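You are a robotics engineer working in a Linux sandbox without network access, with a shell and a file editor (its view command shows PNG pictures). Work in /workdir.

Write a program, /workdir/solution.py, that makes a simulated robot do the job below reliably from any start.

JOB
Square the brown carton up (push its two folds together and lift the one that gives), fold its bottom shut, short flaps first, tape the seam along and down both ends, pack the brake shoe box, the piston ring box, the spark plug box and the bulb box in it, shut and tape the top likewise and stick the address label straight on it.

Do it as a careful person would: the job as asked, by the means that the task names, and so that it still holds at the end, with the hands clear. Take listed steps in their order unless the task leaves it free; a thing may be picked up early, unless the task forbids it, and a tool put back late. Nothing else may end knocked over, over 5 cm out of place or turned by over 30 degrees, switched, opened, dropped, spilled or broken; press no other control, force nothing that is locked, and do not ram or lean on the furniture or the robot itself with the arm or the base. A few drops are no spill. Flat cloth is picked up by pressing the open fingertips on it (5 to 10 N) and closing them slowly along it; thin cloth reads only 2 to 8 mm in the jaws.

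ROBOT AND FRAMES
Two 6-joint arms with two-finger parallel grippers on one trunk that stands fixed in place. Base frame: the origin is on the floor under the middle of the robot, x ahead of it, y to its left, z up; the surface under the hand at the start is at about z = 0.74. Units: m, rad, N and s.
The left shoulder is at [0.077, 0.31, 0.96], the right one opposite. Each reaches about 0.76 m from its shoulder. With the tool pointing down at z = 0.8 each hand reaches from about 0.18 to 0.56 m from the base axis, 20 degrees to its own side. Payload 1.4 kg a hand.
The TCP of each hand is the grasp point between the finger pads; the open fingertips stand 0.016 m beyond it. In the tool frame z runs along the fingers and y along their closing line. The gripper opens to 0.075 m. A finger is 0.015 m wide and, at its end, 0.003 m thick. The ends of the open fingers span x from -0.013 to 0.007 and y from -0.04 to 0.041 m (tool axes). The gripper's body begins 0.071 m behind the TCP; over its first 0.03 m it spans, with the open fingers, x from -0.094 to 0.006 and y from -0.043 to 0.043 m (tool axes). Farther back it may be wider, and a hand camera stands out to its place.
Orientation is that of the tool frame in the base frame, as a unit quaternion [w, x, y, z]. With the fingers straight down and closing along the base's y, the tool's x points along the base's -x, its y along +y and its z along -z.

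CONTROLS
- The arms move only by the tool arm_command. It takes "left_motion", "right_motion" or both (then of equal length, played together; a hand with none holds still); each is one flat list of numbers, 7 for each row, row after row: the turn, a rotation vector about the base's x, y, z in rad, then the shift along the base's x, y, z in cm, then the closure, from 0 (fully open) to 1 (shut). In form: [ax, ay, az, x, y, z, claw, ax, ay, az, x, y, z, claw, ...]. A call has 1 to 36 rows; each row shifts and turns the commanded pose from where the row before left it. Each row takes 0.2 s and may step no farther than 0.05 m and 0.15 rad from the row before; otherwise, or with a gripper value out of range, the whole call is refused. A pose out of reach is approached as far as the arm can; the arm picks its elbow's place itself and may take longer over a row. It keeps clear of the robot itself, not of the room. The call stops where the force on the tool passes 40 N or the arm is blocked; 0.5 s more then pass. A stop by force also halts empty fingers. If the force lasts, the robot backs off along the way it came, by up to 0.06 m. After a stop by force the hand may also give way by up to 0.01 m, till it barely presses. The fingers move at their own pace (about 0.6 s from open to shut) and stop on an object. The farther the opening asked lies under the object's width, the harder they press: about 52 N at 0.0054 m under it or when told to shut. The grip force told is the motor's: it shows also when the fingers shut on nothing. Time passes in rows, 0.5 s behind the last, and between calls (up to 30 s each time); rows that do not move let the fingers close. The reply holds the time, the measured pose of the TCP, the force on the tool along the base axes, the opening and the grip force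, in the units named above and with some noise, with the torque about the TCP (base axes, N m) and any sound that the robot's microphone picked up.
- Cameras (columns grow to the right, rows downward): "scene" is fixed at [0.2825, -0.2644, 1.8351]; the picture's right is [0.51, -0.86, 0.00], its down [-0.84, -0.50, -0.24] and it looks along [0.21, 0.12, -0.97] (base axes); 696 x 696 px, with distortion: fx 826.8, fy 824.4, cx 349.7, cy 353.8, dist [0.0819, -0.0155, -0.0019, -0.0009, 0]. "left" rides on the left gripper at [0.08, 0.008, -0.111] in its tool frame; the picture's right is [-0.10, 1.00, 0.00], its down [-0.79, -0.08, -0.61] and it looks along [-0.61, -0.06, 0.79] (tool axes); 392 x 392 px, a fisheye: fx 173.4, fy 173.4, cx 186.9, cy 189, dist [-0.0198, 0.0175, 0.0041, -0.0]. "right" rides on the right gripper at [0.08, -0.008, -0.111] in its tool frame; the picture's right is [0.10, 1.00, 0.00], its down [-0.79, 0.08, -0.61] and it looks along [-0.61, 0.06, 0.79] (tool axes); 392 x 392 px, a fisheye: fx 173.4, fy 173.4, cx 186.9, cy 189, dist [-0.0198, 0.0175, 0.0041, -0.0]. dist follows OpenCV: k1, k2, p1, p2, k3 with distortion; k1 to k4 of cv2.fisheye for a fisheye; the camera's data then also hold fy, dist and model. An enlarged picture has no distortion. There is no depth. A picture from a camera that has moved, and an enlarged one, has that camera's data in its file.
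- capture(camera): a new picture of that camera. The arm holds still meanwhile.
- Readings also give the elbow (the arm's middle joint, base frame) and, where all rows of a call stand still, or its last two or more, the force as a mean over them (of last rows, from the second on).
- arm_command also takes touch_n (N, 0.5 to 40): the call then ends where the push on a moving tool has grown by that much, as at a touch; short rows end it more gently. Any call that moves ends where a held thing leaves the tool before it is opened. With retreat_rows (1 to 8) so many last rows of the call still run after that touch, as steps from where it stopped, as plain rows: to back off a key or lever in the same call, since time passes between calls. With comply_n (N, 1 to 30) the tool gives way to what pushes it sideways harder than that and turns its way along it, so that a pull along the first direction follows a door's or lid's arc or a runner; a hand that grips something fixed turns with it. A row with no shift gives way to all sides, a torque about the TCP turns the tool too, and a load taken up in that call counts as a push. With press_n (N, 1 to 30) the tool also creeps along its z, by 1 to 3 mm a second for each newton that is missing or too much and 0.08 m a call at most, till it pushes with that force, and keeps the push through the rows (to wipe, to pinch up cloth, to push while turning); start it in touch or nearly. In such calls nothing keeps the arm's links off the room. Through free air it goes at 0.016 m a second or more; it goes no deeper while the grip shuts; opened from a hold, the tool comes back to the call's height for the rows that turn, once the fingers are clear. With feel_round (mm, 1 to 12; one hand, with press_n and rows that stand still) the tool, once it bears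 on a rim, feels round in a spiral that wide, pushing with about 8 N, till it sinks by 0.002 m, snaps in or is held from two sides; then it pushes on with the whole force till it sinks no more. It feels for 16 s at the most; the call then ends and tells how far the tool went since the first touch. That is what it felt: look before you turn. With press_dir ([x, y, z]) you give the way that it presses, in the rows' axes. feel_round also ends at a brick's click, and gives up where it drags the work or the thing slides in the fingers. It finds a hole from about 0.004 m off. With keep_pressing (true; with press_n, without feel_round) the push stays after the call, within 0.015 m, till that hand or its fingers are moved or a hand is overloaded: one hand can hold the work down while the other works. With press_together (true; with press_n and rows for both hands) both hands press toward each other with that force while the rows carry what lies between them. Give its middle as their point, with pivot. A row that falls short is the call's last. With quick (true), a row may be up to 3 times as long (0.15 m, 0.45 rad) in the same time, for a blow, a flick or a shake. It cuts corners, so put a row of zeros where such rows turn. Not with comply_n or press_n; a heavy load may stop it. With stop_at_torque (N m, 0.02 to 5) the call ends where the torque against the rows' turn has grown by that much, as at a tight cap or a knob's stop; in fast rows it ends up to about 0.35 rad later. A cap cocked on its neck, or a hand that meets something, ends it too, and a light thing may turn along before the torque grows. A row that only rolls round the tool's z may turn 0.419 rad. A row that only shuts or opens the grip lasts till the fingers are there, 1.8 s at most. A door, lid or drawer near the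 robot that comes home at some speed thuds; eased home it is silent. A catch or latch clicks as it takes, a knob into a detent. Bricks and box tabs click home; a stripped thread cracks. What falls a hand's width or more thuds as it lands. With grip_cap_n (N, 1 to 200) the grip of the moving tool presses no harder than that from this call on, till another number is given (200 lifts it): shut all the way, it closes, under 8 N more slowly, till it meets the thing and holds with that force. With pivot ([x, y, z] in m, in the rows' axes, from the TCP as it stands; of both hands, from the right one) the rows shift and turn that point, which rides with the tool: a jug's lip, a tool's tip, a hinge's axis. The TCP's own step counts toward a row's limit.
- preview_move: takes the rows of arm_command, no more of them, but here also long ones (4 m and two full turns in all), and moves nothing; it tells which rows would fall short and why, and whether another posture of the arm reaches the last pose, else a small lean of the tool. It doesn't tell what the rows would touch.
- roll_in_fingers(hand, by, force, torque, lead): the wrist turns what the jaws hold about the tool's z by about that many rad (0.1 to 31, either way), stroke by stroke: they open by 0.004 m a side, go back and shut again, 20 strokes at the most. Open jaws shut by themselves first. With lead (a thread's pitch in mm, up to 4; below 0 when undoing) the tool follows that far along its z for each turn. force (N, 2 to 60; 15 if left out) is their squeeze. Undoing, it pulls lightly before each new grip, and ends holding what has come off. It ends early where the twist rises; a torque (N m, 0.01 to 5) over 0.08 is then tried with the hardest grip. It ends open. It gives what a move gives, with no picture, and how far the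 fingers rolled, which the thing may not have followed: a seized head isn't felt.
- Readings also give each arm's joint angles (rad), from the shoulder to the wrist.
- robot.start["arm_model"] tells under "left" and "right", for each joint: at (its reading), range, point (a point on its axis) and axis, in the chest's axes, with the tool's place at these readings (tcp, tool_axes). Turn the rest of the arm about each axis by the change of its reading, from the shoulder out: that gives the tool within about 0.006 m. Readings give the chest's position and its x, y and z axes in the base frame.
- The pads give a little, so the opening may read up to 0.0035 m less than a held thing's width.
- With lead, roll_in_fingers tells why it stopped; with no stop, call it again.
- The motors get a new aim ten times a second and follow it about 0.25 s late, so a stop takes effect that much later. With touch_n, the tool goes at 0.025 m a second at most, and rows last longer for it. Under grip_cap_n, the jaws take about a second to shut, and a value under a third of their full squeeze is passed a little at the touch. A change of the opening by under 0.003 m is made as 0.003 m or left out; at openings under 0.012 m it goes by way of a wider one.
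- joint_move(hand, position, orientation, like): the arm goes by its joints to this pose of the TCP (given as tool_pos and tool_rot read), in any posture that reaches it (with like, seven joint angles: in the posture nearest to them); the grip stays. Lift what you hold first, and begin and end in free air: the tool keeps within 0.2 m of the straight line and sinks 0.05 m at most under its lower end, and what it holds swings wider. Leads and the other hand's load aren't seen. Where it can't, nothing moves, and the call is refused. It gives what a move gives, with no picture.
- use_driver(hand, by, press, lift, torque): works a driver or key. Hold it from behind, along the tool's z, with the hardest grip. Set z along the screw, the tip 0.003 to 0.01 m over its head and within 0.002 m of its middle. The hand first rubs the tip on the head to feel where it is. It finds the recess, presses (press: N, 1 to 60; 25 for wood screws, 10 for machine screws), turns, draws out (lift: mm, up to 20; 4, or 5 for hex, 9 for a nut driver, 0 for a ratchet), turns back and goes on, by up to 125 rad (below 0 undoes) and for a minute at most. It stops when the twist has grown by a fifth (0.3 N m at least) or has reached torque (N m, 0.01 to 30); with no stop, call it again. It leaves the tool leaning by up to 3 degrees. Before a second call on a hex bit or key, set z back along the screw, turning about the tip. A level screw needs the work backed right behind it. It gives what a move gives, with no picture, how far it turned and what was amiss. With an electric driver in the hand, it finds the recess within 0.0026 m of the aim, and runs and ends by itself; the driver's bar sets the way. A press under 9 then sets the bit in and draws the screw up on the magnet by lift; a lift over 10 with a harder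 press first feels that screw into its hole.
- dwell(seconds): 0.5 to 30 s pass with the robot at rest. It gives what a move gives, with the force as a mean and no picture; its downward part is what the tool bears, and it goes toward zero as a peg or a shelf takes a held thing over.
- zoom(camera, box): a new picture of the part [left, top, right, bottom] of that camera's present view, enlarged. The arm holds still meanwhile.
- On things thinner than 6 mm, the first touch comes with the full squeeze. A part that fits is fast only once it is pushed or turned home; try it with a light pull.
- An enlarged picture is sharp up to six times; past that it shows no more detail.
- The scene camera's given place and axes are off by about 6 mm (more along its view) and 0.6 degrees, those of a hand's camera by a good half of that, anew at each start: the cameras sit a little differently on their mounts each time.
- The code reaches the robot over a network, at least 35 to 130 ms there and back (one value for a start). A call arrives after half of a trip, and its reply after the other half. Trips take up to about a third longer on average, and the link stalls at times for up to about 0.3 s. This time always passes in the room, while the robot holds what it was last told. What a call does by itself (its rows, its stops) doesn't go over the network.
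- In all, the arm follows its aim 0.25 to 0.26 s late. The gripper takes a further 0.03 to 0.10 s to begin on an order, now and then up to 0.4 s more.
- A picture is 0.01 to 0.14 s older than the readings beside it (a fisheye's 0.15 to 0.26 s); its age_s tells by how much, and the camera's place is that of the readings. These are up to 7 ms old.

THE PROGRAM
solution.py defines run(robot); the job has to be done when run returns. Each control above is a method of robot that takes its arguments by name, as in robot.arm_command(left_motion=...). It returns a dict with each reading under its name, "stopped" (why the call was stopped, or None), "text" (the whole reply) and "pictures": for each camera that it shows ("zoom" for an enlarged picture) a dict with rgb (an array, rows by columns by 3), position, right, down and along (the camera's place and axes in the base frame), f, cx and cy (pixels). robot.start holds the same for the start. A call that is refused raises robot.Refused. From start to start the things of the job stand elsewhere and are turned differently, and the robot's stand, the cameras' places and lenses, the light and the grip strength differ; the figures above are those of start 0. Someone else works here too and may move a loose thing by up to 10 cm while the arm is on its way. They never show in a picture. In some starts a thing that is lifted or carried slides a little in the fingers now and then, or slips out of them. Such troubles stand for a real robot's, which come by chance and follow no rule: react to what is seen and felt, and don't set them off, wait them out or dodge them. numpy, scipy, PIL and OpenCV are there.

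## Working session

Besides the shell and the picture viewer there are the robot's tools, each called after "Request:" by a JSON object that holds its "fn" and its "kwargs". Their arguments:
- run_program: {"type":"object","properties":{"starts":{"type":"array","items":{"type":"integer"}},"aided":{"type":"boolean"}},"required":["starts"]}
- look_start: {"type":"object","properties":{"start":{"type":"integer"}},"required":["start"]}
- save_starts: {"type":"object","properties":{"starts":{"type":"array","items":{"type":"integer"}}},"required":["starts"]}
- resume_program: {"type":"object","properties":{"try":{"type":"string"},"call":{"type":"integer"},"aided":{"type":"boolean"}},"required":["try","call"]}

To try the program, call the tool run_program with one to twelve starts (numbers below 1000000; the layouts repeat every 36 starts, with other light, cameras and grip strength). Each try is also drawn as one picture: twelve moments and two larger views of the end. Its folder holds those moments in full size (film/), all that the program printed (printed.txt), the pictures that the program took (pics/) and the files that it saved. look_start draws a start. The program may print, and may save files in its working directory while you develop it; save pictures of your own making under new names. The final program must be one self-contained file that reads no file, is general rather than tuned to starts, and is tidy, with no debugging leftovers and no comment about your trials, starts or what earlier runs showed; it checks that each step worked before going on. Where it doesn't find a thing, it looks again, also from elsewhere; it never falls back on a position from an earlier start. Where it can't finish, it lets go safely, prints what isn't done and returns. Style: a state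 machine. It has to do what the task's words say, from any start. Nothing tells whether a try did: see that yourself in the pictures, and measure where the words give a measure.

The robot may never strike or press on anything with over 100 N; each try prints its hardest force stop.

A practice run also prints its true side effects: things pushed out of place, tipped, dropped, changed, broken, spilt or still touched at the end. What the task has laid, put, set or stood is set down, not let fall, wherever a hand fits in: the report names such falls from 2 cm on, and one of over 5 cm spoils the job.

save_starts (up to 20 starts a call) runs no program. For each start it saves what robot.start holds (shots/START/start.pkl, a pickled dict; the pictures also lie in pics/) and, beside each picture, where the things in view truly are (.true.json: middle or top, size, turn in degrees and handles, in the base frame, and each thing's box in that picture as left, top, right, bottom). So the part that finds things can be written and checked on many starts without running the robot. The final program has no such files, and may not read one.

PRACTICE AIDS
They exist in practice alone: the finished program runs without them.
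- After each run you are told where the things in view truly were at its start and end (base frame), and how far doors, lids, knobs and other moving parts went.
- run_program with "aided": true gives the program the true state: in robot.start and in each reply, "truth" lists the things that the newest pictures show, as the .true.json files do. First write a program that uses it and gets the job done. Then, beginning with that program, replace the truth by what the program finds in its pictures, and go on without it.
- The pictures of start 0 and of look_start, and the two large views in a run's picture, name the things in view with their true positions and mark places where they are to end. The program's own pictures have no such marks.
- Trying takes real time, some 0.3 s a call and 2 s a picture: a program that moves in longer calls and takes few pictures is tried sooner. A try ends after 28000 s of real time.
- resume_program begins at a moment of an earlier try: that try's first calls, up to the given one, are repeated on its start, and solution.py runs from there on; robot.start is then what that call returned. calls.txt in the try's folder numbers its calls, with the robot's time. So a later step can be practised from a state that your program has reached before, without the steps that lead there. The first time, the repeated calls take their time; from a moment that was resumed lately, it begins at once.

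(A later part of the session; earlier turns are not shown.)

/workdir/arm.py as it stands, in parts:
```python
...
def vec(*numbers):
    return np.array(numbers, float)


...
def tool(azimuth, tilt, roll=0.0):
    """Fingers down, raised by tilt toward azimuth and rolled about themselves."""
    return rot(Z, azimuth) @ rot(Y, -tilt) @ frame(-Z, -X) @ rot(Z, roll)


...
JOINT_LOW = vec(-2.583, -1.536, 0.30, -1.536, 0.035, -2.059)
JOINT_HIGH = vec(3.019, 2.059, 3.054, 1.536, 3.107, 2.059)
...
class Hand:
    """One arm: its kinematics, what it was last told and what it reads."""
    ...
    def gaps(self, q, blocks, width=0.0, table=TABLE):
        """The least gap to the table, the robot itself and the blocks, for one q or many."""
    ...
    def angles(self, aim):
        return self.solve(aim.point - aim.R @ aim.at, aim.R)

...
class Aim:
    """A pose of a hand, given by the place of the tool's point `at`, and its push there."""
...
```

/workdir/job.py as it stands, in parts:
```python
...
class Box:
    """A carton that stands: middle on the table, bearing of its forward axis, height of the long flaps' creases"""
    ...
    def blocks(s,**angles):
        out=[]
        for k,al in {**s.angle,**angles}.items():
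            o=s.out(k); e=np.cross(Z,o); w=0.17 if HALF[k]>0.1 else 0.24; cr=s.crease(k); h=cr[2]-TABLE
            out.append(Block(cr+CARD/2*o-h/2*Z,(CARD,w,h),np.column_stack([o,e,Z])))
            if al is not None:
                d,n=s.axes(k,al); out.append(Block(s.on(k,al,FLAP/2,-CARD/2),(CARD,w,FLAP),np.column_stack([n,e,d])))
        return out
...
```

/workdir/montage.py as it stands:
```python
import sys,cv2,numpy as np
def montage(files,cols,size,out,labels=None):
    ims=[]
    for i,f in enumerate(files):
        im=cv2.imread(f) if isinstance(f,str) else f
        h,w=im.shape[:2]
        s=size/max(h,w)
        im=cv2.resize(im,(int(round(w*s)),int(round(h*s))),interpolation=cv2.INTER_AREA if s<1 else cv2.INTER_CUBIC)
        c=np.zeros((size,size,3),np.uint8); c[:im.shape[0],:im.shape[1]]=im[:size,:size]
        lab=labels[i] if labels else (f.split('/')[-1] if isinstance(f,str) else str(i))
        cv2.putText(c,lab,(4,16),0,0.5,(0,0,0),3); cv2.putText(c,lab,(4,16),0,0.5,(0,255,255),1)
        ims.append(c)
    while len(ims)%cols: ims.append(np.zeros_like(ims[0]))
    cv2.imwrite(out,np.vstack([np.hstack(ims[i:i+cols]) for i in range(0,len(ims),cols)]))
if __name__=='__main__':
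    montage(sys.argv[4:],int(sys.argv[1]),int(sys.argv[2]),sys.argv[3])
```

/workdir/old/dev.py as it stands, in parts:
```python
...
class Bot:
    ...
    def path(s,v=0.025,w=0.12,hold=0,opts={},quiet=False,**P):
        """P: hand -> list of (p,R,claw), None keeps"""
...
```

View /workdir/tmp/a.png

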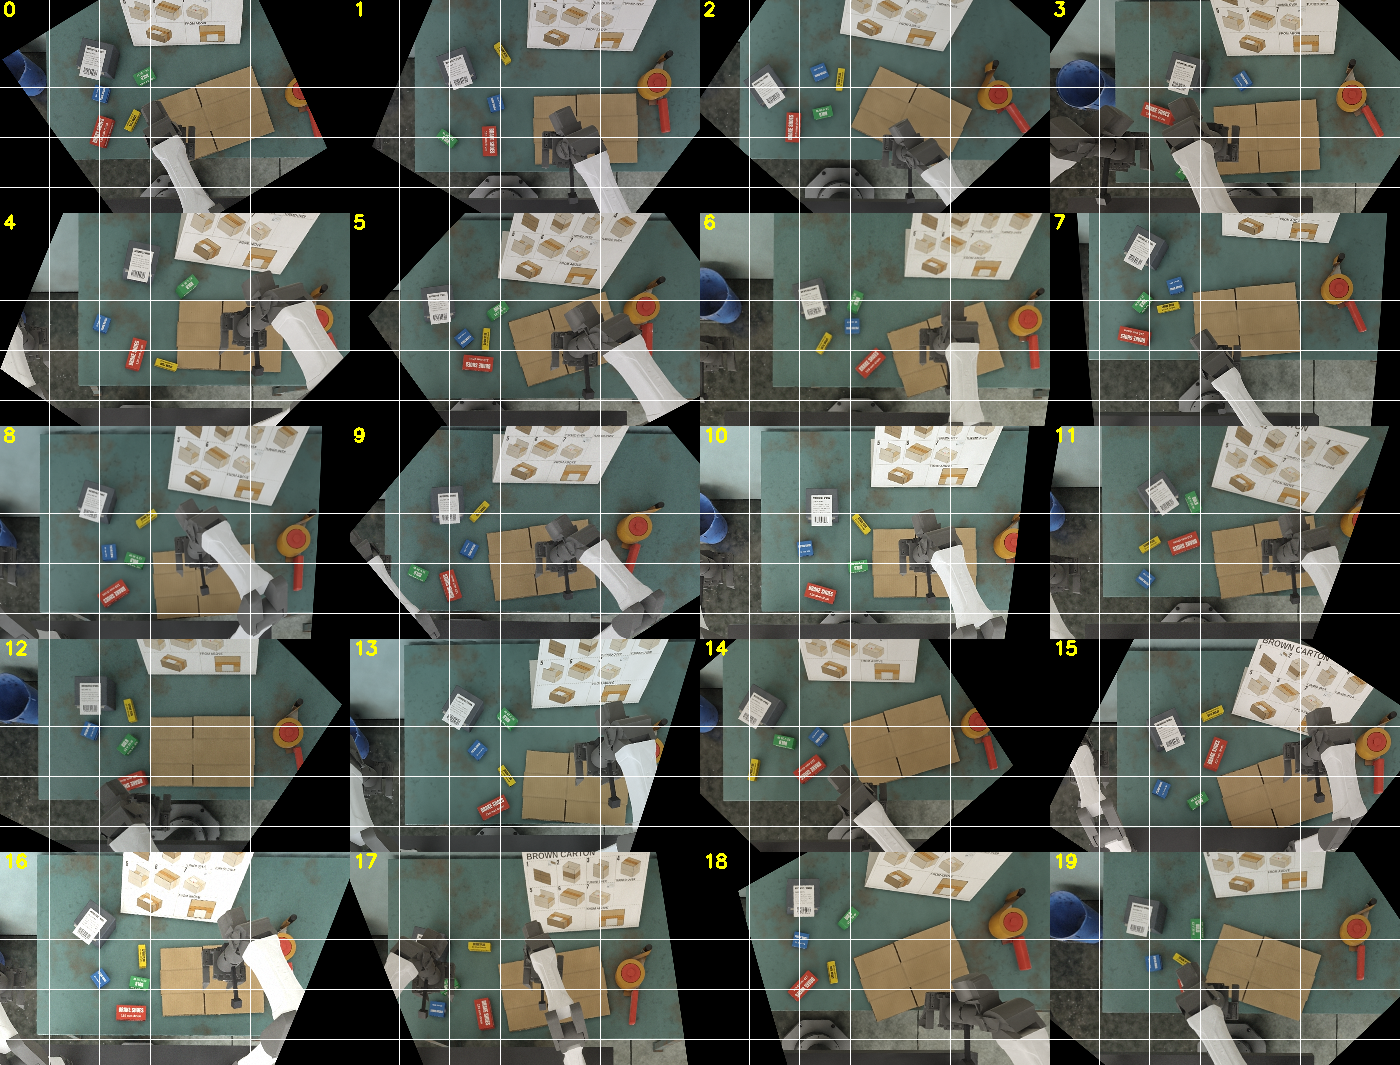

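```bash
cd /workdir; cat > tmp/t.py <<'E'
import sys,json; sys.path.insert(0,'/workdir')
from job import *
import builtins; P=builtins.print
L,R=Hand('left'),Hand('right'); L.other,R.other=R,L
R.q=R.angles(Aim(vec(0.3,-0.6,1),tool(-30,30)));R.width=0
for xy in ((0.41,-0.13),(0.41,-0.08),(0.47,-0.08),(0.41,-0.02),(0.45,-0.02)):
    B=Box(xy,18,0.845); o=[]
    for z in (0.98,0.93,0.89,0.85,0.80,0.76):
        ts=np.arange(-10,56,5); As=np.arange(-0.08,0.03,0.005); t,a=[x.ravel() for x in np.meshgrid(ts,As)]
        st=np.array([tool(18-90,x) for x in t]); p=B.c*[1,1,0]+z*Z+a[:,None]*B.a
        q=L.angles(Aim(p,st)); room=np.degrees(np.minimum(q-JOINT_LOW,JOINT_HIGH-q).min(-1)); g=L.gaps(q,B.blocks(),0.055,table=0)
        g=np.minimum(g,0.12-0.06-abs(a)+(z>0.96)); i=np.argmax(np.where(room>12,g,-1)); o.append('t%d a%d g%d'%(t[i],a[i]*1000,g[i]*1000))
    P(xy,' | '.join(o))
E
python3 tmp/t.py
```

```text
(0.41, -0.13) t30 a15 g71 | t25 a10 g47 | t20 a20 g36 | t30 a25 g13 | t30 a-44 g10 | t25 a-39 g12
(0.41, -0.08) t25 a10 g71 | t20 a10 g48 | t15 a0 g40 | t20 a-39 g20 | t20 a-39 g19 | t20 a-39 g19
(0.47, -0.08) t35 a0 g71 | t30 a-4 g47 | t20 a25 g34 | t30 a25 g13 | t30 a-44 g10 | t30 a-44 g10
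(0.41, -0.02) t20 a5 g72 | t15 a-4 g48 | t10 a5 g40 | t5 a-4 g33 | t0 a-4 g21 | t0 a-4 g21
(0.45, -0.02) t25 a5 g71 | t20 a-9 g48 | t15 a0 g40 | t15 a-29 g25 | t20 a-39 g19 | t20 a-39 g19
```

```bash
cd /workdir; ls; wc -l *.py; cat mk.sh last.sh
```

```text
arm.py
dev.py
exp.py
job.py
kin.py
last.sh
mk.sh
montage.py
old
pics
plot.py
rect.py
runs
s1.py
shots
solution.py
start0
stiff.py
tmp
  449 arm.py
  106 dev.py
   14 exp.py
  179 job.py
   73 kin.py
   16 montage.py
    8 plot.py
   16 rect.py
   21 s1.py
  749 solution.py
   16 stiff.py
 1647 total
#!/bin/bash
# concatenates the given modules into solution.py
python3 - "$@" <<'P'
import sys,re
out=[]
for f in sys.argv[1:]:
    s=open(f).read()
    s=s.split("if __name__=='__main__':")[0]
    s=re.sub(r'^from (kin|lib|dev|vis|arm|job|eye) import \*\n','',s,flags=re.M)
    out.append(s)
src='import json,time\n'+'\n'.join(out)
compile(src,'solution.py','exec')
open('solution.py','w').write(src)
P
#!/bin/bash
cd /workdir; d=$(ls -dt runs/* | head -1); echo $d $(tail -1 $d/calls.txt); grep -v "^ *$" $d/out.txt | python3 -c "
import sys,re
t=sys.stdin.read().replace('\n   C ',' C'); t=re.sub(r' +',' ',t); t=t.replace('[ ','[').replace('( ','(')
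print('\n'.join(l[:400] for l in t.strip().split('\n')[-${3:-60}:]))"
rm -f tmp/a.png; f=$(ls $d/pics/*.png 2>/dev/null | grep -v '/000_' | tail -n ${4:-6}); [ -n "$f" ] && python3 montage.py ${1:-3} ${2:-500} tmp/a.png $f; true
```

```bash
cd /workdir; cat arm.py
```

```text
import numpy as np
from scipy.spatial.transform import Rotation

# --------------------------------------------------------------------------
# Geometry
# --------------------------------------------------------------------------
X, Y, Z = np.eye(3)
ZERO = np.zeros(3)
TABLE = 0.74


class Trouble(Exception):
    """A step did not work out."""


def vec(*numbers):
    return np.array(numbers, float)


def norm(v):
    return float(np.linalg.norm(v))


def unit(v):
    return np.asarray(v, float) / norm(v)


def sin(degrees):
    return np.sin(np.radians(degrees))


def cos(degrees):
    return np.cos(np.radians(degrees))


def wrap(degrees, period=360.0):
    return (degrees + period / 2) % period - period / 2


def heading(degrees):
    return vec(cos(degrees), sin(degrees), 0)


def bearing(v):
    return float(np.degrees(np.arctan2(v[1], v[0])))


def about(axis, radians):
    """The matrix of a turn about a unit axis, or a stack of them for many angles."""
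    x, y, z = axis
    k = np.array([[0, -z, y], [z, 0, -x], [-y, x, 0]])
    radians = np.asarray(radians)[..., None, None]
    return np.eye(3) + np.sin(radians) * k + (1 - np.cos(radians)) * (k @ k)


def rot(axis, degrees):
    return about(unit(axis), np.radians(degrees))


def turned(rotvec):
    return about(unit(rotvec), norm(rotvec)) if norm(rotvec) > 1e-12 else np.eye(3)


def rotvec(matrix):
    return Rotation.from_matrix(matrix).as_rotvec()


def frame(z, x):
    """The axes whose z is given and whose x lies as near to x as it can."""
    z = unit(z)
    x = unit(x - z * (x @ z))
    return np.column_stack([x, np.cross(z, x), z])


def tool(azimuth, tilt, roll=0.0):
    """Fingers down, raised by tilt toward azimuth and rolled about themselves."""
    return rot(Z, azimuth) @ rot(Y, -tilt) @ frame(-Z, -X) @ rot(Z, roll)


class Block:
    """A box in the room."""

    def __init__(self, centre, size, R=np.eye(3)):
        self.centre, self.size, self.R = np.asarray(centre, float), np.asarray(size, float), R

    def distance(self, points):
        d = abs((points - self.centre) @ self.R) - self.size / 2
        return np.linalg.norm(np.maximum(d, 0), axis=-1) + np.minimum(d.max(-1), 0)

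    def moved(self, centre, turn=np.eye(3)):
        return Block(centre, self.size, turn @ self.R)


# --------------------------------------------------------------------------
# The arms
# --------------------------------------------------------------------------
JOINT_LOW = vec(-2.583, -1.536, 0.30, -1.536, 0.035, -2.059)
JOINT_HIGH = vec(3.019, 2.059, 3.054, 1.536, 3.107, 2.059)
STIFFNESS = vec(80, 80, 80, 10, 10, 10)                    # N m / rad
DEAD_BAND = vec(0.006, 0.019, 0.017, 0.018, 0.013, 0.012)  # rad, from friction
DROOP = vec(0, -0.003, -0.003, 0, 0, 0)                    # rad
MOST_GIVE = 0.098                                          # a command farther off counts as blocked
TIP = vec(-0.002, 0, 0.016)                                # the fingertips, tool axes
OPEN, SHUT = 0.0, 1.0
FINGER_BALLS = np.array(    # x, y, z, radius in tool axes, with the jaws shut
    [(x, side * r, z, r) for side in (1, -1)
     for x, z, r in ((-0.003, 0.011, 0.004), (-0.004, -0.008, 0.007), (-0.003, -0.035, 0.009),
                     (-0.035, -0.025, 0.007), (-0.065, -0.055, 0.007))])
HAND_BALLS = np.array(
    [(x, y, z, 0.008) for x in (-0.088, -0.044, 0.0) for y in (-0.037, 0, 0.037) for z in (-0.078, -0.098)]
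    + [(0.03, 0, -0.125, 0.012), (0.055, 0, -0.125, 0.014), (0.08, 0, -0.111, 0.02),
       (-0.044, 0, -0.125, 0.035), (-0.044, 0, -0.166, 0.038), (-0.044, 0, -0.2, 0.038)])
NOTHING = np.zeros((0, 4))
BODY = [Block((0, 0, 0.72), (0.31, 0.84, 0.3)), Block((-0.02, 0, 1.1), (0.12, 0.12, 0.6)),
        Block((0.05, 0.3, 0.92), (0.13, 0.13, 0.2)), Block((0.05, -0.3, 0.92), (0.13, 0.13, 0.2))]


def closure(width):
    return float(np.clip(1 - width / 0.075, 0, 1))


def opening(grip):
    return 0.075 * (1 - grip)


class Hand:
    """One arm: its kinematics, what it was last told and what it reads."""

    def __init__(self, name):
        self.name = name
        self.side = 1 if name == 'left' else -1
        self.base = vec(0.06, 0.3 * self.side, 0.96)
        self.q = None                 # joint angles as read
        self.width = None             # opening as read
        self.sent = None              # commanded position and axes
        self.aim = None               # where it is meant to be
        self.sense = np.zeros(6)      # the way each joint last slid
        self.trim = np.zeros(6)       # learnt correction of the command
        self.load = (0.0, ZERO)       # weight and centre of what it carries
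        self.carried = NOTHING        # balls that stand in for what it carries
        self.other = None

    def chain(self, q):
        """Position and axes of the tool, and each joint's point and axis (for one q or many)."""
        s = self.side
        steps = ((0.02, 0, 0), (0, 0, 0.264), (0.245, 0, 0.06), (0.074, 0, 0),
                 (0, 0, 0), (0.1663, 0, -0.044))
        axes = (-s * Z, Y, Y, Y, s * Z, -s * X)
        q = q - vec(0, 0, np.pi / 2, 0, np.pi / 2, 0)
        p, R, points, ways = self.base + 0 * q[..., :3], np.eye(3), [], []
        for i, (axis, step) in enumerate(zip(axes, steps)):
            R = R @ about(axis, q[..., i])
            points.append(p)
            ways.append(R @ axis)
            p = p + R @ step
        return p, R @ np.column_stack([-Z, Y, X]), np.stack(points, -2), np.stack(ways, -2)

    def solve(self, p, R):
        """Joint angles for one pose or many, limits aside; too far a pose gives a stretched arm."""
        x, z = R[..., 0], R[..., 2]
        d = p - 0.1663 * z - 0.044 * x - self.base
        azimuth = np.arctan2(d[..., 1], d[..., 0])
        out = about(Z, azimuth) @ X
        aside = np.clip(z[..., 1] * out[..., 0] - z[..., 0] * out[..., 1], -1, 1)
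        pitch = np.arctan2(-z[..., 2], (z * out).sum(-1))
        r, h = (d * out).sum(-1) - 0.02 - 0.074 * np.cos(pitch), d[..., 2] + 0.074 * np.sin(pitch)
        upper, fore = 0.264, np.hypot(0.245, 0.06)
        bend = np.arccos(np.clip((r * r + h * h - upper ** 2 - fore ** 2) / (2 * upper * fore), -1, 1))
        q2 = np.arctan2(r, h) - np.arctan2(fore * np.sin(bend), upper + fore * np.cos(bend))
        q3 = bend + np.arctan2(0.06, 0.245)
        q4 = wrap(pitch - q2 - q3 + np.pi / 2, 2 * np.pi)
        x0 = -np.sin(pitch)[..., None] * out - np.cos(pitch)[..., None] * Z
        q6 = -self.side * np.arctan2((x * np.cross(z, x0)).sum(-1), (x * x0).sum(-1))
        return np.stack([-self.side * azimuth, q2, q3, q4, np.pi / 2 + self.side * np.arcsin(aside), q6], -1)

    def balls(self, q, width):
        """Centres and radii of balls that stand in for forearm, hand and fingers."""
        p, R, joints, _ = self.chain(q)
        fingers = FINGER_BALLS + np.outer(np.sign(FINGER_BALLS[:, 1]), vec(0, width / 2, 0, 0))
        own = np.vstack([fingers, HAND_BALLS, self.carried])
        elbow, wrist = joints[..., 2:3, :], joints[..., 3:4, :]
        arm = elbow + vec(0, 0.25, 0.5, 0.75, 1)[:, None] * (wrist - elbow)
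        centres = p[..., None, :] + own[:, :3] @ np.swapaxes(R, -1, -2)
        return np.concatenate([centres, arm], -2), np.r_[own[:, 3], 0.05, 0.045, 0.04, 0.04, 0.04]

    def gaps(self, q, blocks, width=0.0, table=TABLE):
        """The least gap to the table, the robot itself and the blocks, for one q or many."""
        centres, radii = self.balls(q, width)
        others, their_radii = self.other.balls(self.other.q, self.other.width)
        apart = np.linalg.norm(centres[..., 1::3, None, :] - others[1::2], axis=-1)
        gaps = [(centres[..., 2] - radii).min(-1) - table,
                (apart - radii[1::3, None] - their_radii[1::2]).min((-1, -2)) - 0.02]
        gaps += [(part.distance(centres[..., :-5, :]) - radii[:-5]).min(-1) - 0.01 for part in BODY]
        return np.min(gaps + [(block.distance(centres) - radii).min(-1) for block in blocks], axis=0)

    def route(self, goal, blocks, margin=0.03):
        """Joint angles by way of which the arm gets to the goal with room to spare."""
        ends = np.array([self.angles(self.aim), self.angles(goal)])
        width = max(self.width, opening(goal.grip if goal.grip is not None else self.aim.grip))
        at_ends = self.gaps(ends, blocks, width)
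        chance = np.random.default_rng(0)
        best, spread = ends[0] + vec(1, 2)[:, None] / 3 * (ends[1] - ends[0]), 0.0
        for spread in (0.0, 0.25, 0.5, 0.25, 0.12):
            vias = best + spread * chance.normal(size=(100 if spread else 1, 2, 6)) * vec(1, 1, 1, 1, 1, 0.4)
            vias = np.clip(np.concatenate([best[None], vias]), JOINT_LOW + 0.05, JOINT_HIGH - 0.05)
            knots = np.concatenate([0 * vias[:, :1] + ends[0], vias, 0 * vias[:, :1] + ends[1]], 1)
            q = np.concatenate([np.linspace(knots[:, i], knots[:, i + 1], 9, axis=1) for i in range(3)], 1)
            strides = np.linalg.norm(np.diff(q, axis=1, prepend=q[:, :1]) * vec(4, 4, 4, 2, 2, 1) / 10, axis=-1)
            gone = np.cumsum(strides, 1)
            wanted = np.minimum(margin, np.minimum(at_ends[0] + 0.2 * gone, at_ends[1] + 0.2 * (gone[:, -1:] - gone)))
            lack = np.maximum(wanted - self.gaps(q, blocks, width) - 0.003, 0).max(1)
            pick = np.argmin(gone[:, -1] + 50 * lack)
            best = vias[pick]
            if spread == 0 and lack[pick] == 0:
                break
        if lack[pick] > margin:
            raise Trouble('there is no free way for the %s hand' % self.name)
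        return best

    def aim_at(self, q, grip=None):
        p, R = self.chain(q)[:2]
        return Aim(p + R @ TIP, R, grip)

    def angles(self, aim):
        return self.solve(aim.point - aim.R @ aim.at, aim.R)

    def command(self, aim):
        """The joint command under which the soft arm holds this aim, friction aside."""
        q = self.angles(aim)
        p, R, points, ways = self.chain(q)
        weight, centre = self.load
        torque = (np.cross(aim.point - points, aim.push) + aim.twist
                  + np.cross(p + R @ centre - points, weight * Z))
        give = (torque * ways).sum(1) / STIFFNESS
        return q + give * min(1, MOST_GIVE / (norm(self.chain(q + give)[0] - p) + 1e-9)) + DROOP

    def room(self, *aims):
        """How far, in degrees, the joints stay from their limits at these aims."""
        qs = np.array([q for aim in aims for q in (self.angles(aim), self.command(aim))])
        return float(np.degrees(np.minimum(qs - JOINT_LOW, JOINT_HIGH - qs).min()))

    @property
    def R(self):
        return self.chain(self.q)[1]

    def point(self, at=TIP):
        """Where a point that rides with the tool is read to be."""
        p, R = self.chain(self.q)[:2]
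        return p + R @ at


class Aim:
    """A pose of a hand, given by the place of the tool's point `at`, and its push there."""

    def __init__(self, point, R, grip=None, push=ZERO, at=TIP, twist=ZERO):
        self.point, self.R, self.grip = np.asarray(point, float), R, grip
        self.push, self.at, self.twist = push, at, twist

    def but(self, **changes):
        return Aim(**{**vars(self), **changes})

    def by(self, shift, **changes):
        return self.but(point=self.point + shift, **changes)

    def about(self, at):
        """The same pose, told by another point of the tool."""
        point = self.point + self.R @ (at - self.at)
        return self.but(point=point, at=at, twist=self.twist + np.cross(self.point - point, self.push))

    def toward(self, other, share):
        a = self.about(other.at)
        mixed = {k: getattr(a, k) + share * (getattr(other, k) - getattr(a, k))
                 for k in ('point', 'push', 'twist')}
        return other.but(R=turned(share * rotvec(other.R @ a.R.T)) @ a.R, **mixed)


class Arms:
    """Moves both hands along lists of aims, making up for their softness and friction."""

    def __init__(self, robot):
        self.robot = robot
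        self.left, self.right = self.hands = Hand('left'), Hand('right')
        self.left.other, self.right.other = self.right, self.left
        self.read(robot.start)
        for hand in self.hands:
            self.restart(hand, OPEN)

    def read(self, reply):
        for hand in self.hands:
            if hand.name + '_tool_pos' in reply:
                w, x, y, z = reply[hand.name + '_tool_rot']
                hand.q = hand.solve(np.array(reply[hand.name + '_tool_pos']),
                                    Rotation.from_quat([x, y, z, w]).as_matrix())
                hand.width = reply[hand.name + '_gripper_width']
        return reply

    @staticmethod
    def restart(hand, grip):
        """After a stop the command lies where the hand is."""
        hand.sent = hand.chain(hand.q)[:2]
        hand.aim = Aim(hand.point(), hand.R, grip)
        hand.sense, hand.trim = np.zeros(6), np.zeros(6)

    def move(self, left=None, right=None, speed=0.12, rate=40.0, hold=0, free=0, **options):
        """Each hand goes through its aims, both in step (m/s, degrees/s); the first `free` by the joints."""
        plans = {hand: aims if isinstance(aims, list) else [aims]
                 for hand, aims in zip(self.hands, (left, right)) if aims is not None}
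        steps = {hand: [] for hand in plans}
        for i in range(max(map(len, plans.values()))):
            legs = {}
            for hand, aims in plans.items():
                a, b = steps[hand][-1] if i else hand.aim, aims[min(i, len(aims) - 1)]
                legs[hand] = a, b.but(grip=a.grip) if b.grip is None else b
            count = max(self.rows_for(a, b, speed, rate) for a, b in legs.values())
            for hand, (a, b) in legs.items():
                qa, qb = hand.angles(a), hand.angles(b)
                for share in np.arange(1, count + 1) / count:
                    step = a.toward(b, share)
                    if i < free:
                        p, step.R = hand.chain(qa + share * (qb - qa))[:2]
                        step.point = p + step.R @ step.at
                    steps[hand].append(step)
        commands = {hand: self.commands(hand, steps[hand]) for hand in plans}
        self.play({hand: c + c[-1:] * hold for hand, c in commands.items()}, **options)

    @staticmethod
    def rows_for(a, b, speed, rate):
        a = a.about(b.at)
        seconds = max(norm(b.point - a.point) / speed, np.degrees(norm(rotvec(b.R @ a.R.T))) / rate,
                      norm(b.push - a.push) / 15)
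        return max(1, int(np.ceil(seconds / 0.2 - 1e-6)))

    @staticmethod
    def commands(hand, steps):
        """Joint commands that lead each joint by its dead band the way it is to slide."""
        commands, before = [], hand.angles(hand.aim)
        for step in steps:
            q = hand.angles(step)
            hand.sense = np.clip(hand.sense + (q - before) / 0.002, -1, 1)
            commands.append((hand.command(step) + hand.sense * DEAD_BAND + hand.trim, step.grip))
            before = q
        hand.aim = steps[-1]
        return commands

    def play(self, commands, **options):
        rows = {hand: [] for hand in commands}
        for entries in zip(*commands.values()):
            shifts = {}
            for hand, (q, grip) in zip(commands, entries):
                p, R = hand.chain(np.clip(q, JOINT_LOW + 0.004, JOINT_HIGH - 0.004))[:2]
                shifts[hand] = rotvec(R @ hand.sent[1].T), p - hand.sent[0], grip
                hand.sent = p, R
            parts = 1 + int(max(max(norm(turn) / 0.145, norm(shift) / 0.048) for turn, shift, _ in shifts.values()))
            for hand, (turn, shift, grip) in shifts.items():
                rows[hand] += [[*(turn / parts), *(100 * shift / parts), grip]] * parts
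        for first in range(0, len(next(iter(rows.values()))), 36):
            motions = {hand.name + '_motion': [float(x) for row in rows[hand][first:first + 36] for x in row]
                       for hand in rows}
            reply = self.read(self.robot.arm_command(**motions, **options))
            why = reply['stopped'] or next((key for key in reply if 'out of reach' in key), None)
            if why:
                for hand in rows:
                    self.restart(hand, motions[hand.name + '_motion'][-1])
                raise Trouble('a move was cut short: ' + why[:110])

    @staticmethod
    def learn(*hands, gain=0.8):
        """Adds what a hand still lacks of its aim to its further commands."""
        for hand in hands:
            hand.trim = hand.trim + gain * (hand.angles(hand.aim) - hand.q)

    def settle(self, *hands):
        """In free air, takes out what is left between the aim and the readings."""
        commands = {}
        for hand in hands:
            error = hand.angles(hand.aim) - hand.q
            hand.sense = np.where(abs(error) > 0.15 * DEAD_BAND, np.sign(error), hand.sense)
            hand.trim = hand.trim + error
            commands[hand] = [(hand.command(hand.aim) + hand.sense * DEAD_BAND + hand.trim, hand.aim.grip)] * 2
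        self.play(commands)

    def go(self, hand, *aims, **options):
        self.move(**{hand.name: list(aims)}, **options)

    def travel(self, hand, goal, blocks, *then, **options):
        """Round the blocks to the goal, and from there straight on through further aims."""
        vias = [hand.aim_at(q, goal.grip) for q in hand.route(goal, blocks)]
        self.go(hand, *vias, goal, *then, free=3, **{'speed': 0.25, 'rate': 60, **options})

    def shift(self, hand, by, **options):
        self.go(hand, hand.aim.by(by), **options)

    def grip(self, hand, grip, **options):
        self.go(hand, hand.aim.but(grip=grip), hold=3, **options)


# --------------------------------------------------------------------------
# Choosing how to hold a hand
# --------------------------------------------------------------------------
def merit(hand, aims, blocks=(), room=20.0, gap=0.02, table=TABLE):
    """1 where joints and hand have all the room asked for at every aim, below 0 where they have none.

    The aims may hold stacks of candidate poses; blocks is one list for all aims, or a list for each.
    """
    lists = blocks if blocks and isinstance(blocks[0], list) else [blocks] * len(aims)
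    joints = free = 1.5
    for aim, near in zip(aims, lists):
        q = hand.angles(aim)
        joints = np.minimum(joints, np.degrees(np.minimum(q - JOINT_LOW, JOINT_HIGH - q).min(-1)) / room)
        free = np.minimum(free, hand.gaps(q, near, opening(aim.grip or 0), table) / gap)
    return np.minimum(joints, free) + 0.05 * (joints + free)


def cone(axis, toward, leans, swings, rolls):
    """A stack of tool axes that lean from axis toward a direction swung about it, in several rolls."""
    stack = []
    for lean in leans:
        for swing in swings if lean else swings[:1]:
            side = rot(axis, swing) @ unit(toward - axis * (toward @ axis))
            base = frame(cos(lean) * axis + sin(lean) * side, sin(lean) * axis - cos(lean) * side)
            stack.append(base @ rot(Z, np.array(rolls)))
    return np.concatenate(stack)


def choose(hand, aims, stacks, blocks, steady=1.0, **wishes):
    """Gives each aim the axes from its stack that leave most room and need least turning.

    Returns the aims and the worst merit among them.
    """
    stacks = stacks if isinstance(stacks, list) else [stacks] * len(aims)
    lists = blocks if blocks and isinstance(blocks[0], list) else [blocks] * len(aims)
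    total, before, trail = 0.0, None, []
    for aim, stack, near in zip(aims, stacks, lists):
        q = hand.angles(aim.but(R=stack))
        keep = np.argsort(np.maximum(JOINT_LOW - q, q - JOINT_HIGH).max(1))
        keep = keep[:max(20, int(((q > JOINT_LOW) & (q < JOINT_HIGH)).all(1).sum()))]
        q, scores = q[keep], merit(hand, [aim.but(R=stack[keep])], near, **wishes)
        source = None
        if before is not None:
            costs = total + steady * ((q[:, None] - before) ** 2).sum(-1)
            source, total = costs.argmin(1), costs.min(1)
        total, before = total + np.exp(-3 * np.maximum(scores, -3)), q
        trail.append((stack[keep], scores, source))
    pick, chosen, worst = int(np.argmin(total)), [], np.inf
    for aim, (stack, scores, source) in zip(aims[::-1], trail[::-1]):
        chosen.insert(0, aim.but(R=stack[pick]))
        worst = min(worst, scores[pick])
        pick = pick if source is None else source[pick]
    return chosen, worst
```

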